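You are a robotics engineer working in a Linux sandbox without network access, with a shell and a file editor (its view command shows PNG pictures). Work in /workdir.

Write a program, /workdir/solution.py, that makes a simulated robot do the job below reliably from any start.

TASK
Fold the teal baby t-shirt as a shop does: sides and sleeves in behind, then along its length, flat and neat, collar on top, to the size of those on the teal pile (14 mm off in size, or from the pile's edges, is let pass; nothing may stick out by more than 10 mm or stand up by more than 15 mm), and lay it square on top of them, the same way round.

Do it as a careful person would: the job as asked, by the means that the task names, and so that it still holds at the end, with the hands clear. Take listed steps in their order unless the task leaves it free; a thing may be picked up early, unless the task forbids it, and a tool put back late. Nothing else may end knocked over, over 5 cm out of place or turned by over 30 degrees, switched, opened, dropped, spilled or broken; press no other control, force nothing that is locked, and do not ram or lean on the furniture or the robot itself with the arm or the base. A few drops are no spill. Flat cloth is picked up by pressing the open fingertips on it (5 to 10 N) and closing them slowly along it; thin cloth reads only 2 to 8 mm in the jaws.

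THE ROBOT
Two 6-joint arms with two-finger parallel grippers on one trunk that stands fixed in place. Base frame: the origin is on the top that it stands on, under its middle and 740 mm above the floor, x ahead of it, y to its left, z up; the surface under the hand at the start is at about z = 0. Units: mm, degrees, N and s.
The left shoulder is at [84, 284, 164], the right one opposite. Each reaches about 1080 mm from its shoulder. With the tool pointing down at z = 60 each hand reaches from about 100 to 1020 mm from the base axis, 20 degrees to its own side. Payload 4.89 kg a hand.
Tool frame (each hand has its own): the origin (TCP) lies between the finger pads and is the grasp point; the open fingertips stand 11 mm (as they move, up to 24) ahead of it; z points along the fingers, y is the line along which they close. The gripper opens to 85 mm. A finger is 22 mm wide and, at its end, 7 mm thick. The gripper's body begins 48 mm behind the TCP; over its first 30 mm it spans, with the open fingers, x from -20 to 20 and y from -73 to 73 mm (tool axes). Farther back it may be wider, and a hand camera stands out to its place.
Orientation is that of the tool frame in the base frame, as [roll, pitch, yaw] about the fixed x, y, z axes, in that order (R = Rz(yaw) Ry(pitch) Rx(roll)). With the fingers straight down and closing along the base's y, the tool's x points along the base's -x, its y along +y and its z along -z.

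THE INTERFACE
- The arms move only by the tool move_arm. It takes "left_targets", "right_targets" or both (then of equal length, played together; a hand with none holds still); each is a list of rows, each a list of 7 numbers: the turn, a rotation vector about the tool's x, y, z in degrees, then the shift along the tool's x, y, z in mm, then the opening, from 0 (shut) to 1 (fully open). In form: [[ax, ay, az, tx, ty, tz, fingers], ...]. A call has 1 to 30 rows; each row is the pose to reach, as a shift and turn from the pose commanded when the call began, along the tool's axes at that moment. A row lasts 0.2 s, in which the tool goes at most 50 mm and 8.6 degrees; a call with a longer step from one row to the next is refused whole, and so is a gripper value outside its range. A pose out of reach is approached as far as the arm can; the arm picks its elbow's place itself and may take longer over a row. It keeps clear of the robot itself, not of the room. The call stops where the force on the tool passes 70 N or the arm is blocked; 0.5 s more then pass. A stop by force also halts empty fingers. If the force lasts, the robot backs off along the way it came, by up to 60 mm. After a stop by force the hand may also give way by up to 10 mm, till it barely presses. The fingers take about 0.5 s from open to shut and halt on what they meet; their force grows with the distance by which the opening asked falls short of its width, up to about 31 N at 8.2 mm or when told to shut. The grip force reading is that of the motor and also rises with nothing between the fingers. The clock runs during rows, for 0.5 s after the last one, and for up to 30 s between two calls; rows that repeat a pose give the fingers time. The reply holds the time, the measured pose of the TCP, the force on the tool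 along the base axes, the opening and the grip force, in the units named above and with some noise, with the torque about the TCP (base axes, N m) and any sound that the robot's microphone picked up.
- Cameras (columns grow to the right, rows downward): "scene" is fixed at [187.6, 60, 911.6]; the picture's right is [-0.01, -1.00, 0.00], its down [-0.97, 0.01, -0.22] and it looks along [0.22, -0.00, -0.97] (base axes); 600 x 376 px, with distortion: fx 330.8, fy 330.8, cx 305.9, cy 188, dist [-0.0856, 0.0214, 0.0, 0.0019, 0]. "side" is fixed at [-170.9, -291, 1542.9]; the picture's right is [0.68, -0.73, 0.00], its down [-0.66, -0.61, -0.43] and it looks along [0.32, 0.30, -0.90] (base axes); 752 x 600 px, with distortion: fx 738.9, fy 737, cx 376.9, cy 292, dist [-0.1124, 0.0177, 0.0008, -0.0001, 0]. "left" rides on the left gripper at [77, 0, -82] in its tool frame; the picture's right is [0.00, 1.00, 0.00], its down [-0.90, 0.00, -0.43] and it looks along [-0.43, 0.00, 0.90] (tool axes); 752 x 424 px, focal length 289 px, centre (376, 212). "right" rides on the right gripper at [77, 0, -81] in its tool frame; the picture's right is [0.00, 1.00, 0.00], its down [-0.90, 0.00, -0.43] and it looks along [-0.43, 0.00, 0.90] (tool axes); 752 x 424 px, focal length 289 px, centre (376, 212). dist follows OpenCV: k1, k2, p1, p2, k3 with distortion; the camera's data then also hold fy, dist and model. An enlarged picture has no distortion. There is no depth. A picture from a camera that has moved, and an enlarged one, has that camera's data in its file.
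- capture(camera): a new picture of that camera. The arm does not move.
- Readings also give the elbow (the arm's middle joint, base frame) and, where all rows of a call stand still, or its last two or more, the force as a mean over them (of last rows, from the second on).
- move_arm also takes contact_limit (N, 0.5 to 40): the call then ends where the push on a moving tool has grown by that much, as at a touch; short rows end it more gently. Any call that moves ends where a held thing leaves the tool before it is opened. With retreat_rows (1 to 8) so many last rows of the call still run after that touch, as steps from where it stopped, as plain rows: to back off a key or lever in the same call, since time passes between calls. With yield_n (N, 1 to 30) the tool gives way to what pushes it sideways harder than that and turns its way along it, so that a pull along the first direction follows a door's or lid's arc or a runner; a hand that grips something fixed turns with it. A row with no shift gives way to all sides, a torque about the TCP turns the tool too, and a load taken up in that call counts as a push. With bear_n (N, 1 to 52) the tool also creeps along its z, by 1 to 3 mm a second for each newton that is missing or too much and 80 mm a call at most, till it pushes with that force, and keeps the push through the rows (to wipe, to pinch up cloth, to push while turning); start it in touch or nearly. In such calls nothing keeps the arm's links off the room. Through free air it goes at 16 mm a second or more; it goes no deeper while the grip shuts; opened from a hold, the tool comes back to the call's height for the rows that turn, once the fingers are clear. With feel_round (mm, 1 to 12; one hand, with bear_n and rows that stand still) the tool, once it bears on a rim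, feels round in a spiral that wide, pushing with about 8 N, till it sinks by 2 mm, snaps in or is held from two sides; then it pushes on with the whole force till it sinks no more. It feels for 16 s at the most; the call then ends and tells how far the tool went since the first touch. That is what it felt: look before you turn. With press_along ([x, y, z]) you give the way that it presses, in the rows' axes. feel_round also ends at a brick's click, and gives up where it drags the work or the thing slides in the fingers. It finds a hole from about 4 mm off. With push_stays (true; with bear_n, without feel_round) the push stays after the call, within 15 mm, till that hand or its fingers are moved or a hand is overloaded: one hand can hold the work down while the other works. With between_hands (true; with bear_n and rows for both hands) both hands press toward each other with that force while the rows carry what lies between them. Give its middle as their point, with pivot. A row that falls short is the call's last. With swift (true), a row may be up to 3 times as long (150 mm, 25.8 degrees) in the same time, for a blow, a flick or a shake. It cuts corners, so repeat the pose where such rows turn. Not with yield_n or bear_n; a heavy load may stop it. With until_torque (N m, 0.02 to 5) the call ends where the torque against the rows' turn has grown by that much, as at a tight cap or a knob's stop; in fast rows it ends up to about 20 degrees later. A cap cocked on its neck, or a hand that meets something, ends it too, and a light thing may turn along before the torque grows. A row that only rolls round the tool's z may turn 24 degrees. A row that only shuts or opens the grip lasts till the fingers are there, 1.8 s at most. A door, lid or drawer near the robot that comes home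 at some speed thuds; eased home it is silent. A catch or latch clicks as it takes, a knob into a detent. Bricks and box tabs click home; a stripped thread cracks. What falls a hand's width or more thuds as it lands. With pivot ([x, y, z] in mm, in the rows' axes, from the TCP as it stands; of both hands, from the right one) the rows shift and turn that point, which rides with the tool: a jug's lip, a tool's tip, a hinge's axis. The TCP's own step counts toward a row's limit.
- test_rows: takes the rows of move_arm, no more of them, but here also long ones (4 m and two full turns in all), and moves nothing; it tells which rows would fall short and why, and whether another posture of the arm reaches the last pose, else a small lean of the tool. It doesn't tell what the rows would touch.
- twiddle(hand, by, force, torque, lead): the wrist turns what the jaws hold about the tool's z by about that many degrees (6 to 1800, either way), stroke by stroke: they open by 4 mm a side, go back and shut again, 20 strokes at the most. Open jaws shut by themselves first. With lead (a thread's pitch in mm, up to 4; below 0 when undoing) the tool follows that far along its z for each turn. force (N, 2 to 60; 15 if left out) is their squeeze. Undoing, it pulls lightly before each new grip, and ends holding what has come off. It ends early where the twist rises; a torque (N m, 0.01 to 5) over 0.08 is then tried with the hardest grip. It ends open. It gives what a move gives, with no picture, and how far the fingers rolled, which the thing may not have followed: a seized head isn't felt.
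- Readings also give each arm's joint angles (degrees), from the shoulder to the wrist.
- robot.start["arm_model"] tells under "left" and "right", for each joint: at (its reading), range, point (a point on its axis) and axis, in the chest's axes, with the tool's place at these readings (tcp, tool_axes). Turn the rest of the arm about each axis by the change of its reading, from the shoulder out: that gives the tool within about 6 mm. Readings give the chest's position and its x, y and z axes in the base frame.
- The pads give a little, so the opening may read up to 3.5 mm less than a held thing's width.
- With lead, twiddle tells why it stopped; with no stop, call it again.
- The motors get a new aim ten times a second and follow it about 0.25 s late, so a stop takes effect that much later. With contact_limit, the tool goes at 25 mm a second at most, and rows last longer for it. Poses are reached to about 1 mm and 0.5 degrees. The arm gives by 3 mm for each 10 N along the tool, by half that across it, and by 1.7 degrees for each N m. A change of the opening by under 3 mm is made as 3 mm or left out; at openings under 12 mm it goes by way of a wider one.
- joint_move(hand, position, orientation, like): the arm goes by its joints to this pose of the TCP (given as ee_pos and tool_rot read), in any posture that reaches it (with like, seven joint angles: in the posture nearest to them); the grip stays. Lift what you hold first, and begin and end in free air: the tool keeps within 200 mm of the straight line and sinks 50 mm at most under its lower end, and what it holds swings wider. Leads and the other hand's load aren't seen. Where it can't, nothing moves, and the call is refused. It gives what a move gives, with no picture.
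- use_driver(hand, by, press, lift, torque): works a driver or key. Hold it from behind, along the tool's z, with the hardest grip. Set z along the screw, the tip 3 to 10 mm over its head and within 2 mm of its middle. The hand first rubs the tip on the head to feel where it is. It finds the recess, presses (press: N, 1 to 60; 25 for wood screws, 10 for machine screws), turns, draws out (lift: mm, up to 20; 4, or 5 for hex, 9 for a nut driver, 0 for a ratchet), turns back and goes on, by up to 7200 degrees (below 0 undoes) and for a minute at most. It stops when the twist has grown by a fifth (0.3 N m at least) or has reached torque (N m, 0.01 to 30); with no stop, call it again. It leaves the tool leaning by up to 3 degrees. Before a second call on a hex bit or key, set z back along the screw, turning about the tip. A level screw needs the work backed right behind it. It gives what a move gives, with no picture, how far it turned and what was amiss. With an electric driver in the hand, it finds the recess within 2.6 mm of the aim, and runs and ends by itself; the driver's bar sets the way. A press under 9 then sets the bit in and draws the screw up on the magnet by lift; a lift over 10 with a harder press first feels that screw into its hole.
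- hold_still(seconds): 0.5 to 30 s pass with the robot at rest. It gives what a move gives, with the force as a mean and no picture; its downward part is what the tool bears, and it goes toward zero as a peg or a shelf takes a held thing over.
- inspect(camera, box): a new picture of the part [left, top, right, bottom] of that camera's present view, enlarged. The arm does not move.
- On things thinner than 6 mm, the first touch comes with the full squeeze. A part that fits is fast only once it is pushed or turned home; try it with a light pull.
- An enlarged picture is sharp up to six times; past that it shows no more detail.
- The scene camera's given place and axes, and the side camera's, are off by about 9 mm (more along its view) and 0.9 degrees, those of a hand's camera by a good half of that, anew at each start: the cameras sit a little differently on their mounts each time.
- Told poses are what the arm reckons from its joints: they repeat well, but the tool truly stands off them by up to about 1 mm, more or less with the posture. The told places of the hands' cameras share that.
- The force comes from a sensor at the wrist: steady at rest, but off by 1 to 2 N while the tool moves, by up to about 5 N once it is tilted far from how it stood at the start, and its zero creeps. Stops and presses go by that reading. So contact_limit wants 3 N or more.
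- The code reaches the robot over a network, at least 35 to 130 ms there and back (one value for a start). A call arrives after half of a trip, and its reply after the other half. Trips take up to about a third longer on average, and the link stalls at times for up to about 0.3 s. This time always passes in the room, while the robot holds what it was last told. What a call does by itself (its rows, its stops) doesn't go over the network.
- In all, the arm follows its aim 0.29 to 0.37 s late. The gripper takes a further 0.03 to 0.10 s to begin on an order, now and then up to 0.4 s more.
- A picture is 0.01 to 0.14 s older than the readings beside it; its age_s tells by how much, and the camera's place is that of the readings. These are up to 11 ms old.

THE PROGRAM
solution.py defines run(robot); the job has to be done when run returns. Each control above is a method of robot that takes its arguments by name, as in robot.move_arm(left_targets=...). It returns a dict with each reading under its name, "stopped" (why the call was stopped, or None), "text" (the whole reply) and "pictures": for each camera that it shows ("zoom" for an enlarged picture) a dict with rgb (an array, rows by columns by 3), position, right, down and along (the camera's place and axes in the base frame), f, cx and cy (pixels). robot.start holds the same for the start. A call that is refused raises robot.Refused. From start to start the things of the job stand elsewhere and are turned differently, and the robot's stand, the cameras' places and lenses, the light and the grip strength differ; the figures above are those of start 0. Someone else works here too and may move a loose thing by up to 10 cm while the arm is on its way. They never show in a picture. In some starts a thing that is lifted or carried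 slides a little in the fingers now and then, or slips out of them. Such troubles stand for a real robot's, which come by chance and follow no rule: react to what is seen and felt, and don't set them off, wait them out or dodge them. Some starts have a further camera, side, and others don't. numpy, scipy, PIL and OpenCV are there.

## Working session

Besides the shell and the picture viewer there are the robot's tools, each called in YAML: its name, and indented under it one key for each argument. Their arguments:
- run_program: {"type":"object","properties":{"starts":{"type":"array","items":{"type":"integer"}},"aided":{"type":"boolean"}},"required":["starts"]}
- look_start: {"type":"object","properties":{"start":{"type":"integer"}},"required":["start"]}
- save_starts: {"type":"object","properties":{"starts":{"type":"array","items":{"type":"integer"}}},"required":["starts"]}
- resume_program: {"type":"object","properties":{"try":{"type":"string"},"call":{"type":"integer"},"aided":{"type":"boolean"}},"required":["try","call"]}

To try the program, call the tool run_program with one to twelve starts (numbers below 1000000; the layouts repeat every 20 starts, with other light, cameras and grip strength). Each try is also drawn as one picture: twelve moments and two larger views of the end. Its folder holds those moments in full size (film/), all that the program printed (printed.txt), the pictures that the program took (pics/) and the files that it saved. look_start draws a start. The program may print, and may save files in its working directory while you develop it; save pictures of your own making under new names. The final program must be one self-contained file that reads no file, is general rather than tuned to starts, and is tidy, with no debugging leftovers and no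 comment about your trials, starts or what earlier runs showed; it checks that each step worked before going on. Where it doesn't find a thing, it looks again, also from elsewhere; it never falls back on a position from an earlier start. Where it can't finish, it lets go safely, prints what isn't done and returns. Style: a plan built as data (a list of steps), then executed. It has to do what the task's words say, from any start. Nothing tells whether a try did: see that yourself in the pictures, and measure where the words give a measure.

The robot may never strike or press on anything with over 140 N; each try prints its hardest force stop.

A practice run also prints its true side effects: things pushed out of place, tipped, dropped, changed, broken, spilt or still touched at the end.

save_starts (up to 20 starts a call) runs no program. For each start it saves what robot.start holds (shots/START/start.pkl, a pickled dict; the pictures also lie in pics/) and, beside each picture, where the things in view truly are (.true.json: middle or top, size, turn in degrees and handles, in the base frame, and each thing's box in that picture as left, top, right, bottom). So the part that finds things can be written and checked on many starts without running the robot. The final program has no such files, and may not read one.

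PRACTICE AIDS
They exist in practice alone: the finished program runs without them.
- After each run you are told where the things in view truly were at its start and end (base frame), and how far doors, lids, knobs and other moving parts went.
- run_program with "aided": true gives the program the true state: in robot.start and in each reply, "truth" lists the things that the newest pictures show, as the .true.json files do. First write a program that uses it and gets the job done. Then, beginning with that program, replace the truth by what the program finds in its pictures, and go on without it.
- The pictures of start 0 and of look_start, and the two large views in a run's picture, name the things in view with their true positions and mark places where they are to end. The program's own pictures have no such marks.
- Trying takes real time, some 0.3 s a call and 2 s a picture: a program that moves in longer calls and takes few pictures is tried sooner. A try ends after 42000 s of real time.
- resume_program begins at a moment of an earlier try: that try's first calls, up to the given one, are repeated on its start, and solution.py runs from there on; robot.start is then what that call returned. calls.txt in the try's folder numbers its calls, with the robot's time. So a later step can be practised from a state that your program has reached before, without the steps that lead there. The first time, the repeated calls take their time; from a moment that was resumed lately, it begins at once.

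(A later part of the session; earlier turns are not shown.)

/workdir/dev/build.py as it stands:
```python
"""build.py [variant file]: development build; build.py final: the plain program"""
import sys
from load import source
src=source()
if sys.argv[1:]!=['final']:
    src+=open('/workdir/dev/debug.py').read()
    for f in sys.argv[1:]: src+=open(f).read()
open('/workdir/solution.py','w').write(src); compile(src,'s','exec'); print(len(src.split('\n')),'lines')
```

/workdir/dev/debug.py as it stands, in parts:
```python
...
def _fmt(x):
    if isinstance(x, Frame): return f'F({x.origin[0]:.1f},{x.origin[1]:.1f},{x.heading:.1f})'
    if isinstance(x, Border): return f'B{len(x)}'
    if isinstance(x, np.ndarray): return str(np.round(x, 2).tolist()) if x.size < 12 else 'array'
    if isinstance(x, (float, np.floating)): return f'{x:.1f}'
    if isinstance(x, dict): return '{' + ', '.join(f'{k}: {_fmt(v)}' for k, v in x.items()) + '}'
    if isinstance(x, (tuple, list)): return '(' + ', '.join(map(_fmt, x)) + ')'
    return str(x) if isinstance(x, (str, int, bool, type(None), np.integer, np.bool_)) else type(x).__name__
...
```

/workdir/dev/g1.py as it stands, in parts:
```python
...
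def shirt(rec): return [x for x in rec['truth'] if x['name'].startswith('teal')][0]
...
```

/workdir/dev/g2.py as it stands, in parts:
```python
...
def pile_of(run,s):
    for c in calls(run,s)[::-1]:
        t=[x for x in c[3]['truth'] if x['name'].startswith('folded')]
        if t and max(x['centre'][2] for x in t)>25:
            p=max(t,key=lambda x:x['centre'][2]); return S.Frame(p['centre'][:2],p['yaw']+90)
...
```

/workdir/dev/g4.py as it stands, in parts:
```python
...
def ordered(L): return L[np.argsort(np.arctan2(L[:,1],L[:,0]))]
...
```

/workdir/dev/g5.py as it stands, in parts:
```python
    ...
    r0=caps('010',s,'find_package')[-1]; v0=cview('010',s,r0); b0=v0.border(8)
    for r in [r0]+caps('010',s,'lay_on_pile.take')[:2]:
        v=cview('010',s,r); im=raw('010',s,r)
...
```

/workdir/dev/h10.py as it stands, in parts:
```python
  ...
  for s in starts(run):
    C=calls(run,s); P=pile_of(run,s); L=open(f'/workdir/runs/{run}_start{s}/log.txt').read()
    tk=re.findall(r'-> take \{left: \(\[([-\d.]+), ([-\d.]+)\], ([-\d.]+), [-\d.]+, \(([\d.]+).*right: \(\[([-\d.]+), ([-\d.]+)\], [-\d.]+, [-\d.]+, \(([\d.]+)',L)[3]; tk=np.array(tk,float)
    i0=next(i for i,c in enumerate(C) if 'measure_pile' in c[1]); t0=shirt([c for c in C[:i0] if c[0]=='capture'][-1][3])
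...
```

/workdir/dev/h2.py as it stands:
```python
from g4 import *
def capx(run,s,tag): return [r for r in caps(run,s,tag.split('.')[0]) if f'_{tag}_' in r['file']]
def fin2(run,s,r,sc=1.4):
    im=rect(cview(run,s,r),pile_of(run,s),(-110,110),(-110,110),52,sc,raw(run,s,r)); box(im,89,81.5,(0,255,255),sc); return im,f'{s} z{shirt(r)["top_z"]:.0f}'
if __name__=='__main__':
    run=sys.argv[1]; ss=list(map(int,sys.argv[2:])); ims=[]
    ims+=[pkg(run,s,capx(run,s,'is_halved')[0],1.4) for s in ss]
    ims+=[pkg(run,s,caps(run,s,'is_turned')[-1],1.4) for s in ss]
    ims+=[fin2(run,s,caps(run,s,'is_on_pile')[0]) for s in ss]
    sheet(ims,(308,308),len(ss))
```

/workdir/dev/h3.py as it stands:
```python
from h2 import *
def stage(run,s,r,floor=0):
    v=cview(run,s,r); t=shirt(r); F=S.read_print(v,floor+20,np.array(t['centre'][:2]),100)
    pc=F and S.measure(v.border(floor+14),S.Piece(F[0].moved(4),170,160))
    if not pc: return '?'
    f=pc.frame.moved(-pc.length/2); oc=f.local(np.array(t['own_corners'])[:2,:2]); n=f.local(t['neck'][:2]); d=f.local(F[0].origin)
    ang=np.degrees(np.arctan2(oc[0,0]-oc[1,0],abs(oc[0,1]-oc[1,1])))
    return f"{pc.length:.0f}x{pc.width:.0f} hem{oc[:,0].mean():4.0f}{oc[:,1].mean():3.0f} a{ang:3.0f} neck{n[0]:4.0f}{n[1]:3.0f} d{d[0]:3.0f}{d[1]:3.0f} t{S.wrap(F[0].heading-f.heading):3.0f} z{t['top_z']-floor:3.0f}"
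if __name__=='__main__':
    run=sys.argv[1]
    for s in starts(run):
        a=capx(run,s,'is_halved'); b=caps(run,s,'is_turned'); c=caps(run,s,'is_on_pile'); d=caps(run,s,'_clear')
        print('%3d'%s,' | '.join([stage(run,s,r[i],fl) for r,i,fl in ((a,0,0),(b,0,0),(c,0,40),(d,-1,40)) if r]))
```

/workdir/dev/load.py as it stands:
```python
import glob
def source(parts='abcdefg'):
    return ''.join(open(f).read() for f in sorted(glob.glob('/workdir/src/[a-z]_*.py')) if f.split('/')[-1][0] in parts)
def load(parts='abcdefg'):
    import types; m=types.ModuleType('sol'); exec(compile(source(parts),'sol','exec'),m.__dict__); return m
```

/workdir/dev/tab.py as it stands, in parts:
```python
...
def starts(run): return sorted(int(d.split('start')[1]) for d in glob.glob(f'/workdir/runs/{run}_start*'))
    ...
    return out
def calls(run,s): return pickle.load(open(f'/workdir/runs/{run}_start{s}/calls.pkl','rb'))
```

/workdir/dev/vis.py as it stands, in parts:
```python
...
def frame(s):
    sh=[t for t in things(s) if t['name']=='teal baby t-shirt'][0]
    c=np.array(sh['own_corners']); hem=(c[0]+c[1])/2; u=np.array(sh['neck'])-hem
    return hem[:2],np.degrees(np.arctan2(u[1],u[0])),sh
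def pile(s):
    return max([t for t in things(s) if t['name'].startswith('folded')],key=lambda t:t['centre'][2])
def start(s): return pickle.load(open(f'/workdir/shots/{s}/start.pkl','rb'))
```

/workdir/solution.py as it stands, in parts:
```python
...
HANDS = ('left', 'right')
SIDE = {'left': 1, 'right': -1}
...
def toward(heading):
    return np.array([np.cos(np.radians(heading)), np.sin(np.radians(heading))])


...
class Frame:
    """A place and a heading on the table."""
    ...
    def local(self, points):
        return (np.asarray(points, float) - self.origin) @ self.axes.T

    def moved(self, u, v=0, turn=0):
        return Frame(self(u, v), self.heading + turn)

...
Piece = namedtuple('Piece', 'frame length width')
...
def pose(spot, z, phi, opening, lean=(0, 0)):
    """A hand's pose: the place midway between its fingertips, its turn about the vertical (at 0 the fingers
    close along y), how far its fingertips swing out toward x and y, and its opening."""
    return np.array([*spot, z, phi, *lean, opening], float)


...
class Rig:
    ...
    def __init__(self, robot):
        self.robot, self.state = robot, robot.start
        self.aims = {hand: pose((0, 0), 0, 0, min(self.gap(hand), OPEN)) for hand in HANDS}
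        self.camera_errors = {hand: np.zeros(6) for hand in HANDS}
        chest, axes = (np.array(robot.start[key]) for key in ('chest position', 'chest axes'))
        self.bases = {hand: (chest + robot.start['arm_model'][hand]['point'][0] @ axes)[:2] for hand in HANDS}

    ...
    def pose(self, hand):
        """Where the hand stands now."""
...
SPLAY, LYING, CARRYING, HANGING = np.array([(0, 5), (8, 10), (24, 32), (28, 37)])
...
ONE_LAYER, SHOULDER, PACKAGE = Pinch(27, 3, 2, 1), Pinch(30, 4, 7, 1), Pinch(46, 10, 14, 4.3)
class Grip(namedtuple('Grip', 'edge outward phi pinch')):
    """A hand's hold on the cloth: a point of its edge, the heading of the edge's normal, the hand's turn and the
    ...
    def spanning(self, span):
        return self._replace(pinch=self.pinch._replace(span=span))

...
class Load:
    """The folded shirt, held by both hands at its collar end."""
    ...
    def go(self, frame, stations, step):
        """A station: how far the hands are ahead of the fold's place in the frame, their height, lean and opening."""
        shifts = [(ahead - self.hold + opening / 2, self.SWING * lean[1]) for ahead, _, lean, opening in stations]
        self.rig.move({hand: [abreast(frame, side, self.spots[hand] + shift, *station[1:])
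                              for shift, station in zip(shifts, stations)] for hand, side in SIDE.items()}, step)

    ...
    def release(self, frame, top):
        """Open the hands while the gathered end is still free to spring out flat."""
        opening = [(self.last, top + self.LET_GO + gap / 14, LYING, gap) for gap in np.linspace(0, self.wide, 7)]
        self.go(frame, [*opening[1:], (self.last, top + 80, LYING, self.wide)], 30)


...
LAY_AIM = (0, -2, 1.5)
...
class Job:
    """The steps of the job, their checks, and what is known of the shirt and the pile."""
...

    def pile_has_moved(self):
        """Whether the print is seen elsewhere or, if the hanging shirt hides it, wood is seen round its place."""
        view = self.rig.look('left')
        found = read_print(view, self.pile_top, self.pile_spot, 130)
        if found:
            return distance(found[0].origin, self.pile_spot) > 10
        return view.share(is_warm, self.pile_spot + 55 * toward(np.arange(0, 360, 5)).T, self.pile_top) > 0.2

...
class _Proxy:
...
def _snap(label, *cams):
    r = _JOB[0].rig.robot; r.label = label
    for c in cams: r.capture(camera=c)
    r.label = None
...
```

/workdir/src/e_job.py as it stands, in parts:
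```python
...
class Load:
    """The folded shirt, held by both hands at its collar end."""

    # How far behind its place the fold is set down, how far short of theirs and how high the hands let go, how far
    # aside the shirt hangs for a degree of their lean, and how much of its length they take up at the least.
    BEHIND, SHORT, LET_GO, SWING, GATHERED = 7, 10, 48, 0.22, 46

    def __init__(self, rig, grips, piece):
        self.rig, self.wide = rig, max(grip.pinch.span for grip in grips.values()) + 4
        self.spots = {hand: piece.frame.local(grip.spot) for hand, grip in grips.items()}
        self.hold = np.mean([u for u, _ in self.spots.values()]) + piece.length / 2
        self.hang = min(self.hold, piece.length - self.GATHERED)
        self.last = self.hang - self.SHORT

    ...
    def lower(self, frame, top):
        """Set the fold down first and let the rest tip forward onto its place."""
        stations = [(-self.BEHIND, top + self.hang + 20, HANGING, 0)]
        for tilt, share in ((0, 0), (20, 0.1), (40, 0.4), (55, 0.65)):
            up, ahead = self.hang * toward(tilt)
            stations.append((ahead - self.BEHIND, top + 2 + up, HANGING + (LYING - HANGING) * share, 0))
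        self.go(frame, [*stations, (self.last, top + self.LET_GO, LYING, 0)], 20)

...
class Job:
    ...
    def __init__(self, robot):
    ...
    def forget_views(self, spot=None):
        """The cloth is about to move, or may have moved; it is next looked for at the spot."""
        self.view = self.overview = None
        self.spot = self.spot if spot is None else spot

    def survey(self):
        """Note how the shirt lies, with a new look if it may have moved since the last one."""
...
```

```bash
cd /workdir/dev; cat > r1.py <<'EOF'
"""r1.py RUN S body.py: build a program that goes on from the hanging shirt of that try"""
import sys,re,pickle,subprocess,numpy as np
run,s,body=sys.argv[1:4]; D=f'/workdir/runs/{run}_start{s}'
L=open(D+'/log.txt').read(); C=pickle.load(open(D+'/calls.pkl','rb'))
num=r'([-\d.]+)'
ms=[tuple(map(float,m)) for m in re.findall(rf'-> measure \(F\({num},{num},{num}\), {num}, {num}\)',L[:L.index('lay_on_pile.take')])]
tk=list(map(float,re.findall(rf'-> take \{{left: \(\[{num}, {num}\], {num}, {num}, \({num}.*right: \(\[{num}, {num}\], {num}, {num}, \({num}',L)[3]))
top=float(re.findall(r'pile_top: ([\d.]+)',L)[-1]); spot=eval(re.findall(r'pile_spot: (\[.*?\])',L)[-1])
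i=next(i for i,c in enumerate(C) if 'pile_has_moved' in c[1]); err={h:np.round(v,3).tolist() for h,v in C[i][3]['errors'].items()}
st=pickle.load(open(D+'/start.pkl','rb'))
keep={k:(np.asarray(st[k]).tolist()) for k in ('chest position','chest axes')}
am={h:{'point':np.asarray(st['arm_model'][h]['point']).tolist()} for h in ('left','right')}
v=f'''
_PKG={ms[-2]}; _PILE={ms[-1]}; _TK={tk}; _TOP={top}; _SPOT={spot}; _ERR={err}; _KEEP={keep}; _AM={am}
def run(robot):
    robot.start.update({{k: v for k, v in _KEEP.items() if k not in robot.start}}); robot.start.setdefault('arm_model', _AM)
    job = Job(_Proxy(robot)); rig = job.rig; job.overview = None
    rig.camera_errors = {{h: np.array(e) for h, e in _ERR.items()}}; job.calibrated = True
    job.package = Piece(Frame(_PKG[:2], _PKG[2]), *_PKG[3:]); job.pile = Piece(Frame(_PILE[:2], _PILE[2]), *_PILE[3:])
    job.pile_top, job.pile_spot = _TOP, np.array(_SPOT)
    grips = {{h: Grip(np.array(t[:2]), t[2], t[3], PACKAGE).spanning(t[4]) for h, t in zip(HANDS, (_TK[:5], _TK[5:]))}}
    for h in HANDS: rig.aims[h] = pose((0, 0), 0, job.pile.frame.heading - 90 * SIDE[h], 0)
    load = Load(rig, grips, job.package)
    def show(label, *cams):
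        _snap(label, *cams); t = [x for x in _REC[-1][3]['truth'] if x['name'][0] == 't'][0]; P = Frame({C[i][3]['truth'][1]['centre'][:2]}, {C[i][3]['truth'][1]['yaw']+90})
        f = lambda ps: ' '.join('(%.0f %.0f %.0f)' % (*P.local(p[:2]), p[2] - 40) for p in ps)
        tips = [rig.pose(h)[:3] for h in HANDS]
        print(label, 'tips', f(tips), 'c', f([t['centre']]), 'corners', f(sorted(t['corners'], key=lambda p: P.local(p[:2])[0])), 'hem', f(t['own_corners'][:2]), 'neck', f([t['neck']]), 'top', t['top_z'] - 40)
    print('hold %.0f hang %.0f' % (load.hold, load.hang))
    body(job, rig, load, job.pile.frame.moved(*LAY_AIM), _TOP, show)
'''
open('/tmp/var.py','w').write(open(body).read()+v)
subprocess.run([sys.executable,'build.py','/tmp/var.py']); print('resume at',i+1)
EOF
cat > w1.py <<'EOF'
def body(job, rig, load, frame, top, show):
    show('hang', 'left')
    stations = [(-load.BEHIND, top + load.hang + 20, HANGING, 0)]
    for tilt, share in ((0, 0), (20, 0.1), (40, 0.4), (55, 0.65)):
        up, ahead = load.hang * toward(tilt)
        stations.append((ahead - load.BEHIND, top + 2 + up, HANGING + (LYING - HANGING) * share, 0))
    stations.append((load.last, top + load.LET_GO, LYING, 0))
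    for k, st in enumerate(stations):
        load.go(frame, [st], 20); show(f's{k}', 'scene', 'right', 'left')
    load.release(frame, top); show('released', 'left')
EOF
OMP_NUM_THREADS=1 python r1.py 016 165 w1.py; tail -22 ../solution.py | cut -c1-300
```

```text
1170 lines
resume at 78
    stations.append((load.last, top + load.LET_GO, LYING, 0))
    for k, st in enumerate(stations):
        load.go(frame, [st], 20); show(f's{k}', 'scene', 'right', 'left')
    load.release(frame, top); show('released', 'left')

_PKG=(332.1, 21.2, 1.9, 169.3, 156.1); _PILE=(252.3, -332.2, 9.1, 168.8, 154.4); _TK=[410.0, 84.68, 1.9, -88.1, 42.0, 411.02, -37.35, 1.9, 91.9, 42.0]; _TOP=41.2; _SPOT=[243.71, -326.76]; _ERR={'left': [0.113, 4.298, -0.936, -0.05, 0.308, -0.134], 'right': [-2.269, 2.744, -6.408, 0.163, -0.101, 0.28
def run(robot):
    robot.start.update({k: v for k, v in _KEEP.items() if k not in robot.start}); robot.start.setdefault('arm_model', _AM)
    job = Job(_Proxy(robot)); rig = job.rig; job.overview = None
    rig.camera_errors = {h: np.array(e) for h, e in _ERR.items()}; job.calibrated = True
    job.package = Piece(Frame(_PKG[:2], _PKG[2]), *_PKG[3:]); job.pile = Piece(Frame(_PILE[:2], _PILE[2]), *_PILE[3:])
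    job.pile_top, job.pile_spot = _TOP, np.array(_SPOT)
    grips = {h: Grip(np.array(t[:2]), t[2], t[3], PACKAGE).spanning(t[4]) for h, t in zip(HANDS, (_TK[:5], _TK[5:]))}
    for h in HANDS: rig.aims[h] = pose((0, 0), 0, job.pile.frame.heading - 90 * SIDE[h], 0)
    load = Load(rig, grips, job.package)
    def show(label, *cams):
        _snap(label, *cams); t = [x for x in _REC[-1][3]['truth'] if x['name'][0] == 't'][0]; P = Frame([252.0, -332.0], 9.0)
        f = lambda ps: ' '.join('(%.0f %.0f %.0f)' % (*P.local(p[:2]), p[2] - 40) for p in ps)
        tips = [rig.pose(h)[:3] for h in HANDS]
        print(label, 'tips', f(tips), 'c', f([t['centre']]), 'corners', f(sorted(t['corners'], key=lambda p: P.local(p[:2])[0])), 'hem', f(t['own_corners'][:2]), 'neck', f([t['neck']]), 'top', t['top_z'] - 40)
    print('hold %.0f hang %.0f' % (load.hold, load.hang))
    body(job, rig, load, job.pile.frame.moved(*LAY_AIM), _TOP, show)
```

resume_program:
  try: "016_start165"
  call: 78
  aided: true

```text
start 165: the program ran to its end; ended at 156 s after 27 calls; force stops 0; side effects: none; picture: runs/017_start165/film.png
truly, at the start (base frame, mm): teal baby t-shirt middle [342.0, 92.0, 2.0], its own corners (two of the hem, then the upper outer ends) [[200.0, -84.0, 2.0], [133.0, 177.0, 5.0], [376.0, 316.0, 3.0], [479.0, -89.0, 3.0]], the middle of its top edge [498.0, 132.0, 2.0], 100% lying open; twine ball middle [548.0, -24.0, 597.0], turned -87.0 degrees; twine ball middle [550.0, -122.0, 597.0], turned -95.0 degrees; ribbon spool middle [561.0, 86.0, 573.0], turned -83.0 degrees; parcel tape middle [567.0, 460.0, 24.0], turned -86.0 degrees; twine ball middle [548.0, -214.0, 597.0], turned -92.0 degrees; folded teal baby t-shirt middle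 [252.0, -332.0, 30.0], turned -81.0 degrees; folded teal baby t-shirt middle [250.0, -325.0, 10.0], turned -84.0 degrees
truly, at the end (base frame, mm): teal baby t-shirt middle [254.0, -329.0, 52.0], its own corners (two of the hem, then the upper outer ends) [[341.0, -284.0, 49.0], [350.0, -343.0, 49.0], [251.0, -296.0, 58.0], [291.0, -343.0, 49.0]], the middle of its top edge [324.0, -320.0, 50.0], 29% lying open; folded teal baby t-shirt middle [252.0, -332.0, 30.0], turned -81.0 degrees; folded teal baby t-shirt middle [250.0, -325.0, 10.0], turned -84.0 degrees; parcel middle [562.0, -490.0, 50.0], turned -86.0 degrees
hold 123 hang 123
hang tips (-15 65 163) (-15 -56 165) c (-22 4 116) corners (-50 -68 55) (-46 77 63) (-10 94 171) (-7 -68 144) hem (3 49 187) (-0 -19 171) neck (-0 10 185) top 197.0
s0 tips (-92 64 144) (-92 -58 144) c (-96 4 97) corners (-121 75 43) (-119 -69 46) (-86 94 149) (-83 -69 103) hem (-73 50 166) (-76 -20 148) neck (-76 10 164) top 174.0
s1 tips (-92 65 127) (-91 -58 127) c (-96 3 80) corners (-125 72 26) (-123 -68 35) (-86 95 131) (-80 -72 33) hem (-73 50 148) (-76 -20 131) neck (-76 10 146) top 157.0
s2 tips (-48 65 119) (-49 -57 119) c (-55 4 71) corners (-89 -69 24) (-81 76 18) (-44 94 125) (-40 -69 99) hem (-31 49 141) (-34 -20 124) neck (-35 10 140) top 151.0
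s3 tips (-13 64 98) (-12 -59 98) c (-31 3 53) corners (-84 -71 24) (-73 77 12) (-11 -75 105) (-9 92 108) hem (3 46 120) (3 -22 106) neck (-2 7 123) top 136.0
s4 tips (9 63 74) (10 -58 74) c (-17 3 36) corners (-78 -71 16) (-70 78 11) (10 -76 79) (12 90 89) hem (23 44 96) (24 -22 86) neck (18 5 102) top 114.0
s5 tips (29 61 49) (29 -60 49) c (-7 2 24) corners (-74 -71 19) (-70 77 5) (29 85 68) (29 -78 52) hem (40 38 69) (41 -26 65) neck (32 -0 81) top 89.0
released tips (51 63 81) (51 -60 81) c (2 3 12) corners (-73 -71 20) (-70 77 5) (92 78 -6) (94 -76 6) hem (95 33 9) (95 -26 9) neck (73 1 10) top 34.0
```

```bash
cd /workdir/runs/017_start165; ls; python -c "
import cv2,glob,numpy as np
rows=[]
for k in ('s1','s3','s5'):
    ims=[cv2.imread(glob.glob(f'my_*_{k}_{c}.png')[0]) for c in ('left','right','scene')]
    ims[2]=cv2.resize(ims[2][60:330,300:600],(470,424))
    rows.append(np.hstack([cv2.resize(i,(int(i.shape[1]*0.8),339)) for i in ims]))
cv2.imwrite('/workdir/view/a.png',np.vstack(rows))"
```

```text
calls.pkl
calls.txt
film
film.png
log.txt
my_001_hang_left.png
my_003_s0_scene.png
my_004_s0_right.png
my_005_s0_left.png
my_007_s1_scene.png
my_008_s1_right.png
my_009_s1_left.png
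my_011_s2_scene.png
my_012_s2_right.png
my_013_s2_left.png
my_015_s3_scene.png
my_016_s3_right.png
my_017_s3_left.png
my_019_s4_scene.png
my_020_s4_right.png
my_021_s4_left.png
my_023_s5_scene.png
my_024_s5_right.png
my_025_s5_left.png
my_027_released_left.png
pics
printed.txt
solution.py
```

View /workdir/view/a.png

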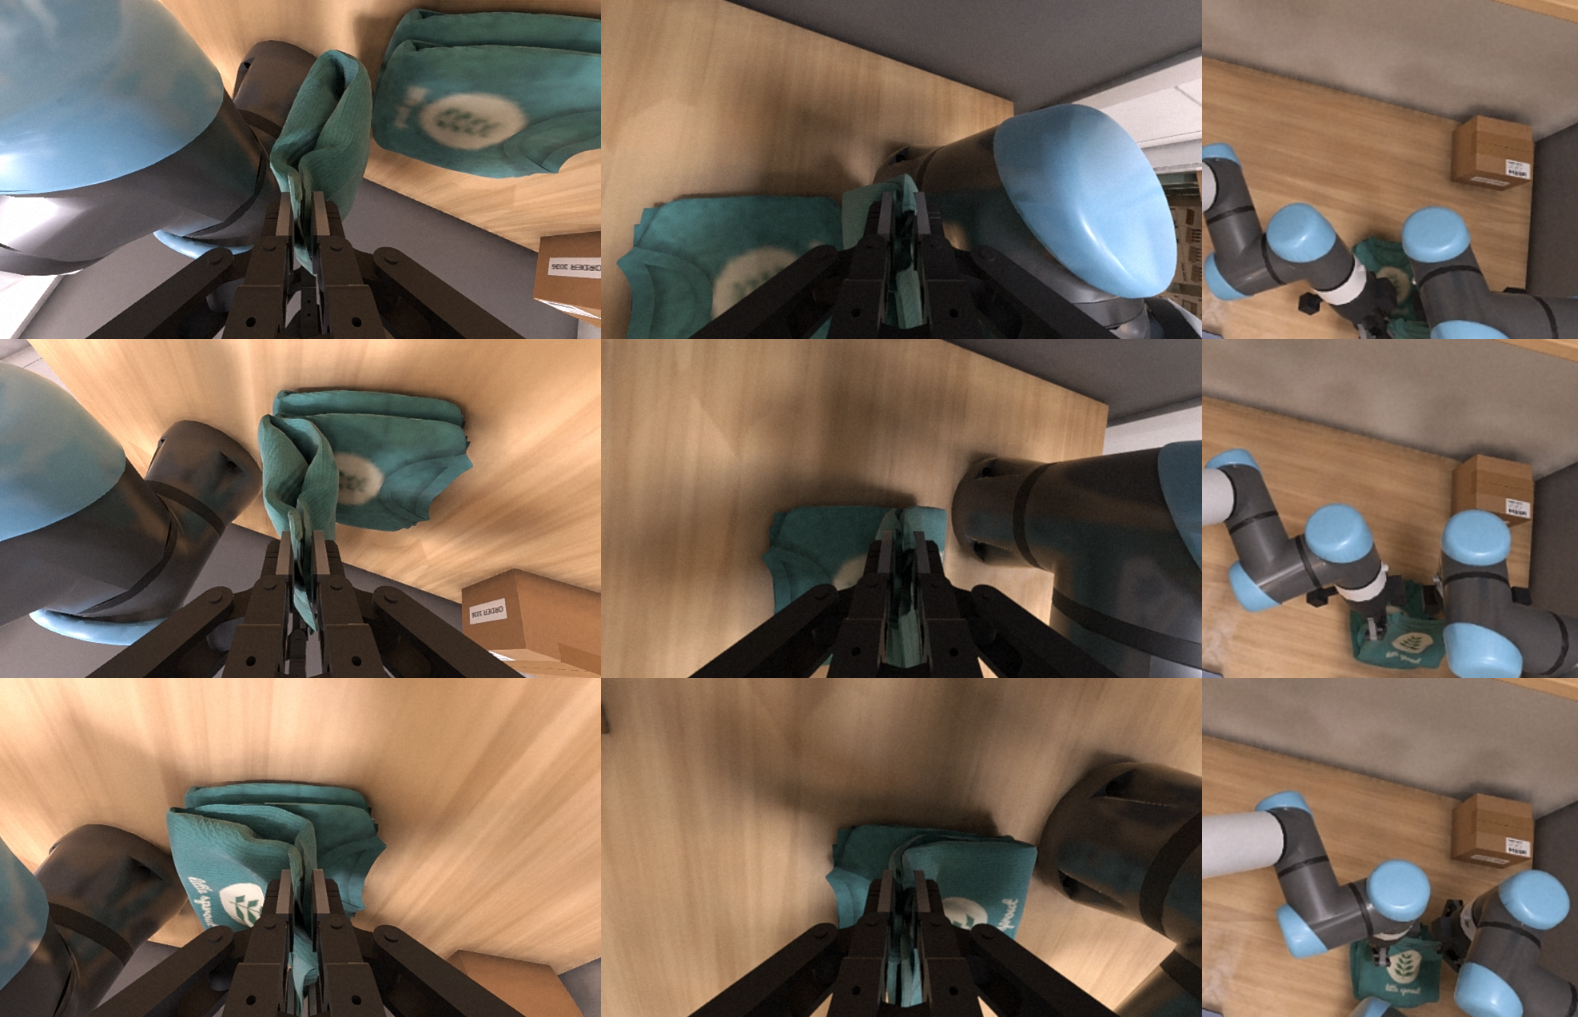

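```bash
cd /workdir/dev; cat > h11.py <<'EOF'
from h3 import *
import re,pickle
rows=[]
for run in sys.argv[1:]:
  for s in starts(run):
    C=calls(run,s); P=pile_of(run,s); L=open(f'/workdir/runs/{run}_start{s}/log.txt').read()
    if sum('release' in c[1] for c in C)>1: continue
    tk=re.findall(r'-> take \{left: \(\[([-\d.]+), ([-\d.]+)\], ([-\d.]+), [-\d.]+, \(([\d.]+).*right: \(\[([-\d.]+), ([-\d.]+)\], [-\d.]+, [-\d.]+, \(([\d.]+)',L)[3]; tk=np.array(tk,float)
    i0=next(i for i,c in enumerate(C) if 'measure_pile' in c[1]); t0=shirt([c for c in C[:i0] if c[0]=='capture'][-1][3])
    F=S.Frame(t0['centre'][:2],tk[2]); e=F.local([tk[:2],tk[4:6]])[:,0]-(tk[[3,6]]-2)   # inner finger from the centre of mass
    co0=np.sort(F.local(np.array(t0['corners'])[:,:2])[:,0])[:2]
    r=[c[3] for c in C if 'pile_has_moved' in c[1]][0]; t=shirt(r)
    def tips(r): return np.array([np.array(r[h+'_ee_pos'])+S.Rotation.from_euler('xyz',r[h+'_tool_rot'],degrees=True).apply([0,0,24]) for h in S.HANDS])
    tp=tips(r).mean(0); dc=tp[2]-t['centre'][2]; low=tp[2]-np.sort(np.array(t['corners'])[:,2])[:2]
    du=P.local(t['centre'][:2])[0]-P.local(tp[:2])[0]
    lo=[c[3] for c in C if 'lower' in c[1]][-1]; hu=P.local(tips(lo).mean(0)[:2])[0]
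    i1=next(i for i,c in enumerate(C) if 'release' in c[1]); t=shirt(next(c for c in C[i1:] if c[0]=='capture')[3]); co=ordered(loc(P,t['corners']))
    c=P.local(t['centre'][:2])[0]; rear=(co[3,0]+co[0,0])/2
    rows.append((hu-rear,hu-c,e.mean(),e.mean()-co0.mean(),dc,low.mean(),du,np.mean([lo[h+'_grip_width'] for h in S.HANDS]),hu,c,rear,int(run),s))
R=np.array(sorted(rows)); np.set_printoptions(suppress=True,linewidth=150,precision=1)
print('chord  hand-c  spot-c  spot-rear  hang_c  hang_low  du  gap  hand  c  rear'); print(R)
np.set_printoptions(precision=2); print(np.corrcoef(R[:,:11].T)[[0,1,9,10]])
EOF
OMP_NUM_THREADS=1 python h11.py 013 015 016
```

```text
Traceback (most recent call last):
  File "/workdir/dev/h11.py", line 14, in <module>
    tp=tips(r).mean(0); dc=tp[2]-t['centre'][2]; low=tp[2]-np.sort(np.array(t['corners'])[:,2])[:2]
       ~~~~^^^
  File "/workdir/dev/h11.py", line 13, in tips
    def tips(r): return np.array([np.array(r[h+'_ee_pos'])+S.Rotation.from_euler('xyz',r[h+'_tool_rot'],degrees=True).apply([0,0,24]) for h in S.HANDS])
                                           ~^^^^^^^^^^^^^
KeyError: 'left_ee_pos'
```

```bash
cd /workdir/dev; sed -i "s/tp=tips(r).mean(0);/tp=tips([c[3] for c in C if 'bring' in c[1]][0]).mean(0);/" h11.py; OMP_NUM_THREADS=1 python h11.py 013 015 016
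```

```text
chord  hand-c  spot-c  spot-rear  hang_c  hang_low  du  gap  hand  c  rear
[[101.3  25.2  44.6 119.2  48.9  99.4  -5.7   7.8  32.3   7.  -69.   13.  106. ]
 [101.7  27.9  43.5 118.5  47.9 105.4  -5.7   8.8  29.2   1.3 -72.5  16.  165. ]
 [102.4  29.7  47.7 119.7  53.   89.   -5.8   8.4  32.9   3.2 -69.5  15.  146. ]
 [102.8  30.9  47.4 123.9  50.5  93.   -9.9   7.8  27.8  -3.  -75.   16.  164. ]
 [104.2  33.6  47.3 120.2  51.1 103.6  -9.2   7.5  28.7  -4.9 -75.5  16.  160. ]
 [105.5  31.   44.8 121.9  47.4  99.9  -6.1   7.8  28.   -2.9 -77.5  16.  162. ]
 [107.7  33.9  43.6 118.1  48.   88.   -2.6   7.6  30.2  -3.6 -77.5  13.  103. ]
 [109.7  35.7  47.9 121.4  53.3  87.3  -2.9   7.9  35.2  -0.5 -74.5  13.  105. ]
 [109.7  41.   51.1 120.2  54.7  99.2  -5.2   7.9  35.7  -5.3 -74.   13.  113. ]
 [109.8  37.7  46.8 119.3  50.9 102.4  -6.    7.5  30.3  -7.4 -79.5  15.  156. ]
 [109.9  32.2  46.7 124.7  48.6  98.6  -5.    7.8  27.4  -4.7 -82.5  16.  166. ]
 [110.   36.4  44.8 120.8  50.5  98.5  -5.9   7.2  29.5  -6.9 -80.5  13.  108. ]
 [110.1  34.8  46.3 122.3  49.6  98.6  -3.4   7.3  34.6  -0.2 -75.5  13.  117. ]
 [111.7  36.4  46.7 123.2  48.4  94.4  -8.2   8.3  27.2  -9.2 -84.5  16.  170. ]
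 [111.9  37.3  44.9 120.9  47.2 100.7  -7.1   8.3  26.4 -10.9 -85.5  16.  167. ]
 [112.2  37.4  45.1 118.5  51.5 100.   -7.6   8.1  26.7 -10.7 -85.5  15.  143. ]
 [112.7  38.1  43.7 117.6  51.9 101.4  -7.2   7.4  24.7 -13.4 -88.   13.  114. ]
 [112.8  40.1  48.  124.1  53.5 111.   -6.5   8.   26.8 -13.3 -86.   16.  161. ]
 [113.1  41.2  47.7 120.7  52.8  78.8  -6.2   8.2  25.6 -15.7 -87.5  16.  178. ]
 [113.2  42.6  47.  121.6  53.4 101.4 -10.7   7.8  27.2 -15.4 -86.   15.  145. ]
 [114.3  39.5  44.9 120.   51.7  99.7 -10.8   7.4  24.3 -15.2 -90.   15.  140. ]
 [114.7  40.2  48.8 121.3  52.7  94.2  -5.3   7.8  33.7  -6.5 -81.   13.  111. ]
 [114.7  40.9  47.8 123.4  53.5  90.   -8.5   7.6  29.2 -11.7 -85.5  15.  148. ]
 [115.   40.6  48.5 122.5  51.8  92.8  -4.5   7.   28.  -12.5 -87.   16.  173. ]
 [115.2  37.7  47.  124.   52.6  94.6  -6.1   7.8  32.7  -5.1 -82.5  13.  119. ]
 [115.3  38.5  45.6 121.1  52.9  95.4  -5.2   7.5  26.8 -11.7 -88.5  15.  141. ]
 [115.3  37.3  47.7 124.2  48.4  97.9  -7.7   8.3  25.8 -11.6 -89.5  16.  171. ]
 [115.4  39.9  45.7 121.7  52.5  74.   -7.    7.5  28.9 -11.  -86.5  16.  172. ]
 [115.8  40.8  47.4 122.9  54.1  94.1  -5.    7.7  31.8  -8.9 -84.   15.  157. ]
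 [115.9  43.1  50.2 123.7  56.9 104.4  -6.3   7.9  32.4 -10.7 -83.5  15.  149. ]
 [115.9  39.9  47.8 122.8  54.4  81.9  -7.6   7.   34.9  -5.  -81.   13.  100. ]
 [116.9  41.6  47.5 124.5  52.7 111.7  -7.3   7.7  30.4 -11.2 -86.5  15.  154. ]
 [120.9  43.3  49.2 126.7  56.5  71.5  -6.7   6.4  34.4  -8.9 -86.5  13.  109. ]
 [121.   42.7  48.3 124.8  55.5  68.   -4.2   7.4  35.5  -7.3 -85.5  13.  101. ]]
[[ 1.    0.9   0.4   0.55  0.59 -0.37 -0.02 -0.45  0.09 -0.69 -0.82]
 [ 0.9   1.    0.54  0.4   0.71 -0.25 -0.13 -0.39  0.07 -0.79 -0.74]
 [-0.69 -0.79 -0.15 -0.2  -0.31 -0.02  0.43  0.16  0.56  1.    0.92]
 [-0.82 -0.74 -0.06 -0.35 -0.25  0.11  0.31  0.24  0.5   0.92  1.  ]]
```

```bash
cd /workdir/dev; cat > w2.py <<'EOF'
def body(job, rig, load, frame, top, show):
    h = load.hang
    stations = [(0, h + 20, 0), (5, h - 8, 0), (35, h - 25, 0.1), (60, 72, 0.3), (82, 54, 0.6), (97, 48, 1), (108, 48, 1), (118, 48, 1), (128, 48, 1)]
    for k, (a, z, share) in enumerate(stations):
        load.go(frame, [(a, top + z, HANGING + (LYING - HANGING) * share, 0)], 20); show(f's{k}', 'left')
    load.last = 128
    load.release(frame, top); show('released', 'left')
EOF
OMP_NUM_THREADS=1 python r1.py 016 165 w2.py
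```

```text
1167 lines
resume at 78
```

resume_program:
  try: "016_start165"
  call: 78
  aided: true

```text
start 165: the program ran to its end; ended at 157 s after 20 calls; force stops 0; side effects: none; picture: runs/018_start165/film.png
truly, at the start (base frame, mm): teal baby t-shirt middle [342.0, 92.0, 2.0], its own corners (two of the hem, then the upper outer ends) [[200.0, -84.0, 2.0], [133.0, 177.0, 5.0], [376.0, 316.0, 3.0], [479.0, -89.0, 3.0]], the middle of its top edge [498.0, 132.0, 2.0], 100% lying open; twine ball middle [548.0, -24.0, 597.0], turned -87.0 degrees; twine ball middle [550.0, -122.0, 597.0], turned -95.0 degrees; ribbon spool middle [561.0, 86.0, 573.0], turned -83.0 degrees; parcel tape middle [567.0, 460.0, 24.0], turned -86.0 degrees; twine ball middle [548.0, -214.0, 597.0], turned -92.0 degrees; folded teal baby t-shirt middle [252.0, -332.0, 30.0], turned -81.0 degrees; folded teal baby t-shirt middle [250.0, -325.0, 10.0], turned -84.0 degrees
truly, at the end (base frame, mm): teal baby t-shirt middle [258.0, -330.0, 51.0], its own corners (two of the hem, then the upper outer ends) [[338.0, -283.0, 49.0], [351.0, -343.0, 48.0], [252.0, -295.0, 55.0], [291.0, -347.0, 48.0]], the middle of its top edge [334.0, -317.0, 47.0], 29% lying open; folded teal baby t-shirt middle [252.0, -332.0, 30.0], turned -81.0 degrees; folded teal baby t-shirt middle [250.0, -325.0, 10.0], turned -84.0 degrees; parcel middle [562.0, -490.0, 50.0], turned -86.0 degrees
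hold 123 hang 123
s0 tips (-85 64 144) (-85 -58 144) c (-89 4 97) corners (-116 76 44) (-114 -68 47) (-79 94 149) (-76 -68 125) hem (-66 50 166) (-69 -20 148) neck (-69 10 164) top 174.0
s1 tips (-80 64 117) (-79 -57 117) c (-86 3 71) corners (-117 73 17) (-113 -66 37) (-74 94 121) (-66 -72 45) hem (-61 50 139) (-64 -20 121) neck (-64 10 136) top 147.0
s2 tips (-49 65 99) (-49 -57 99) c (-63 4 54) corners (-105 -73 10) (-99 76 5) (-44 94 105) (-41 -67 79) hem (-31 49 122) (-34 -20 105) neck (-35 11 120) top 131.0
s3 tips (-25 64 73) (-24 -58 73) c (-48 4 36) corners (-104 -73 11) (-95 77 -1) (-23 -74 81) (-21 93 83) hem (-9 48 97) (-9 -21 81) neck (-13 8 97) top 110.0
s4 tips (-3 64 55) (-2 -59 55) c (-37 3 27) corners (-102 -73 14) (-95 77 5) (-2 -76 61) (0 91 69) hem (12 45 78) (12 -22 66) neck (7 6 83) top 95.0
s5 tips (13 61 50) (13 -61 49) c (-29 2 25) corners (-95 -73 21) (-94 76 5) (13 -79 52) (13 85 68) hem (24 39 70) (25 -26 64) neck (16 -1 81) top 90.0
s6 tips (23 61 50) (23 -61 49) c (-20 1 25) corners (-88 75 9) (-84 -75 24) (24 -79 51) (25 85 68) hem (35 38 70) (36 -26 64) neck (27 -0 81) top 89.0
s7 tips (34 62 49) (34 -60 49) c (-10 2 25) corners (-78 74 9) (-73 -76 24) (34 -77 51) (35 86 68) hem (46 39 69) (47 -26 64) neck (37 0 81) top 89.0
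s8 tips (43 62 50) (44 -60 49) c (0 1 25) corners (-69 74 9) (-64 -76 24) (43 -78 51) (44 85 68) hem (55 39 70) (57 -26 64) neck (47 -0 81) top 90.0
released tips (66 63 80) (66 -60 81) c (6 1 11) corners (-69 74 9) (-64 -76 24) (88 79 -6) (96 -74 5) hem (93 35 9) (96 -26 8) neck (83 2 7) top 30.0
```

```bash
cd /workdir/dev; cat > w3.py <<'EOF'
def body(job, rig, load, frame, top, show):
    h = load.hang
    stations = [(5, h + 20, 0), (12, h - 8, 0), (42, h - 25, 0.1), (67, 74, 0.3), (89, 56, 0.6), (load.last, 48, 1)]
    stations = [(a, top + z, HANGING + (LYING - HANGING) * share, 0) for a, z, share in stations]
    load.go(frame, stations[:-1], 20); show('s4', 'left')
    load.go(frame, stations[-1:], 20); show('s5', 'left')
    load.release(frame, top); show('released', 'left')
    job.spot, job.floor = frame.origin, top; job.forget_views(); job.survey(); print(_fmt(job.package), _fmt(job.pile))
EOF
OMP_NUM_THREADS=1 python r1.py 016 165 w3.py; cat t6.py
```

```text
1168 lines
resume at 78
import clr,sys,io,contextlib,numpy as np
def go(name,ks,**over):
  out=[]
  for k in ks:
    def hook(S,R):
        for a,b in over.items():
            if hasattr(S.Load,a): setattr(S.Load,a,b)
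            else: setattr(S,a,np.array(b))
    f=io.StringIO()
    with contextlib.redirect_stdout(f): low,bad=clr.run(k,hook,45)
    out.append((k,sorted((v[0],key[1]) for key,v in low.items() if 'lay_on_pile:go' in key[0] or 'flatten' in key[0] and 'should' in key[1])[:2]))
  print(name,over,*out,sep='\n   ',flush=True)
if __name__=='__main__':
  go('now',(0,1,5,6,8,11,13))
  go('v13',(1,5),LAY_AIM=(0,0,0),DRAG=6)
```

resume_program:
  try: "016_start165"
  call: 78
  aided: true

```text
start 165: the program ran to its end; ended at 154 s after 8 calls; force stops 0; side effects: none; picture: runs/019_start165/film.png
truly, at the start (base frame, mm): teal baby t-shirt middle [342.0, 92.0, 2.0], its own corners (two of the hem, then the upper outer ends) [[200.0, -84.0, 2.0], [133.0, 177.0, 5.0], [376.0, 316.0, 3.0], [479.0, -89.0, 3.0]], the middle of its top edge [498.0, 132.0, 2.0], 100% lying open; twine ball middle [548.0, -24.0, 597.0], turned -87.0 degrees; twine ball middle [550.0, -122.0, 597.0], turned -95.0 degrees; ribbon spool middle [561.0, 86.0, 573.0], turned -83.0 degrees; parcel tape middle [567.0, 460.0, 24.0], turned -86.0 degrees; twine ball middle [548.0, -214.0, 597.0], turned -92.0 degrees; folded teal baby t-shirt middle [252.0, -332.0, 30.0], turned -81.0 degrees; folded teal baby t-shirt middle [250.0, -325.0, 10.0], turned -84.0 degrees
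truly, at the end (base frame, mm): teal baby t-shirt middle [244.0, -332.0, 51.0], its own corners (two of the hem, then the upper outer ends) [[324.0, -287.0, 50.0], [335.0, -346.0, 51.0], [238.0, -299.0, 54.0], [278.0, -350.0, 50.0]], the middle of its top edge [320.0, -320.0, 47.0], 28% lying open; folded teal baby t-shirt middle [252.0, -332.0, 30.0], turned -81.0 degrees; folded teal baby t-shirt middle [250.0, -325.0, 10.0], turned -84.0 degrees; parcel tape middle [567.0, 460.0, 24.0], turned -86.0 degrees; parcel middle [562.0, -490.0, 50.0], turned -86.0 degrees
hold 123 hang 123
s4 tips (4 63 58) (4 -60 57) c (-32 3 28) corners (-100 -72 15) (-90 79 9) (5 -77 63) (7 91 72) hem (19 44 80) (19 -23 68) neck (13 5 85) top 98.0
s5 tips (29 62 49) (29 -60 49) c (-15 1 25) corners (-83 75 10) (-81 -75 12) (29 -78 51) (30 85 68) hem (41 39 70) (41 -26 64) neck (32 -0 81) top 89.0
released tips (51 63 81) (52 -60 81) c (-8 1 11) corners (-82 75 10) (-82 -75 12) (76 79 1) (80 -75 12) hem (78 33 10) (80 -27 11) neck (69 1 7) top 30.0
(F(249.0,-331.7,12.0), 169.1, 159.6) (F(252.3,-332.2,9.1), 168.8, 154.4)
```

```bash
cd /workdir; cp -r src dev/src_v16; python - <<'EOF'
p='src/e_job.py'; s=open(p).read()
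a=s.index("    # How far behind its place the fold"); b=s.index("    def __init__(self, rig, grips, piece):")
s=s[:a]+'''    # How far short of their place and how high the hands let go, how far aside the shirt hangs for a degree of their
    # lean, and how much of its length they take up at the least.
    SHORT, LET_GO, SWING, GATHERED = 6, 48, 0.22, 46
    # How far ahead of the fold's place and how high the hands pass, in hanging lengths, and how far their lean has
    # gone over from hanging to lying.
    WAY_DOWN = ((0.06, 1.16, 0), (0.12, 0.93, 0), (0.36, 0.8, 0.1), (0.57, 0.6, 0.3), (0.75, 0.46, 0.6))

'''+s[b:]
a=s.index('        """Set the fold down first and let'); b=s.index("        self.go(frame, [*stations, (self.last")
s=s[:a]+'''        """Set the fold down a little behind its place, lay the rest over and draw it taut."""
        stations = [(self.hang * ahead, top + self.hang * up, HANGING + (LYING - HANGING) * share, 0)
                    for ahead, up, share in self.WAY_DOWN]
'''+s[b:]
open(p,'w').write(s)
EOF
cd dev; export OMP_NUM_THREADS=1; sed -i "/go('v13'/d" t6.py; python t6.py; python build.py; python fk2.py 1 5 | tail -4
```

```text
now
   {}
   (0, [(41, 'Lgrip-Rw3'), (43, 'Lgrip-Rgrip')])
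   (1, [(41, 'Lgrip-Rw3'), (41, 'Lw3-Rw1')])
   (5, [(41, 'Lgrip-Rw3'), (43, 'Lgrip-Rgrip')])
   (6, [(41, 'Lgrip-Rw3'), (43, 'Lgrip-Rgrip')])
   (8, [(41, 'Lgrip-Rw3'), (43, 'Lgrip-Rgrip')])
   (11, [(41, 'Lgrip-Rw3'), (43, 'Lgrip-Rgrip')])
   (13, [(41, 'Lgrip-Rw3'), (43, 'Lgrip-Rgrip')])
1143 lines
The shirt lies folded on the pile.
1 650.0 141 [(0, 'call/travel/place_shirt', -11, 'rw2-shelf', '1/16'), (16, 'call/fold/wrapped', 6, 'Lcam-Rcam', '13/14')]
The shirt lies folded on the pile.
5 650.0 139 [(16, 'call/fold/wrapped', 6, 'Lcam-Rcam', '13/14')]
```

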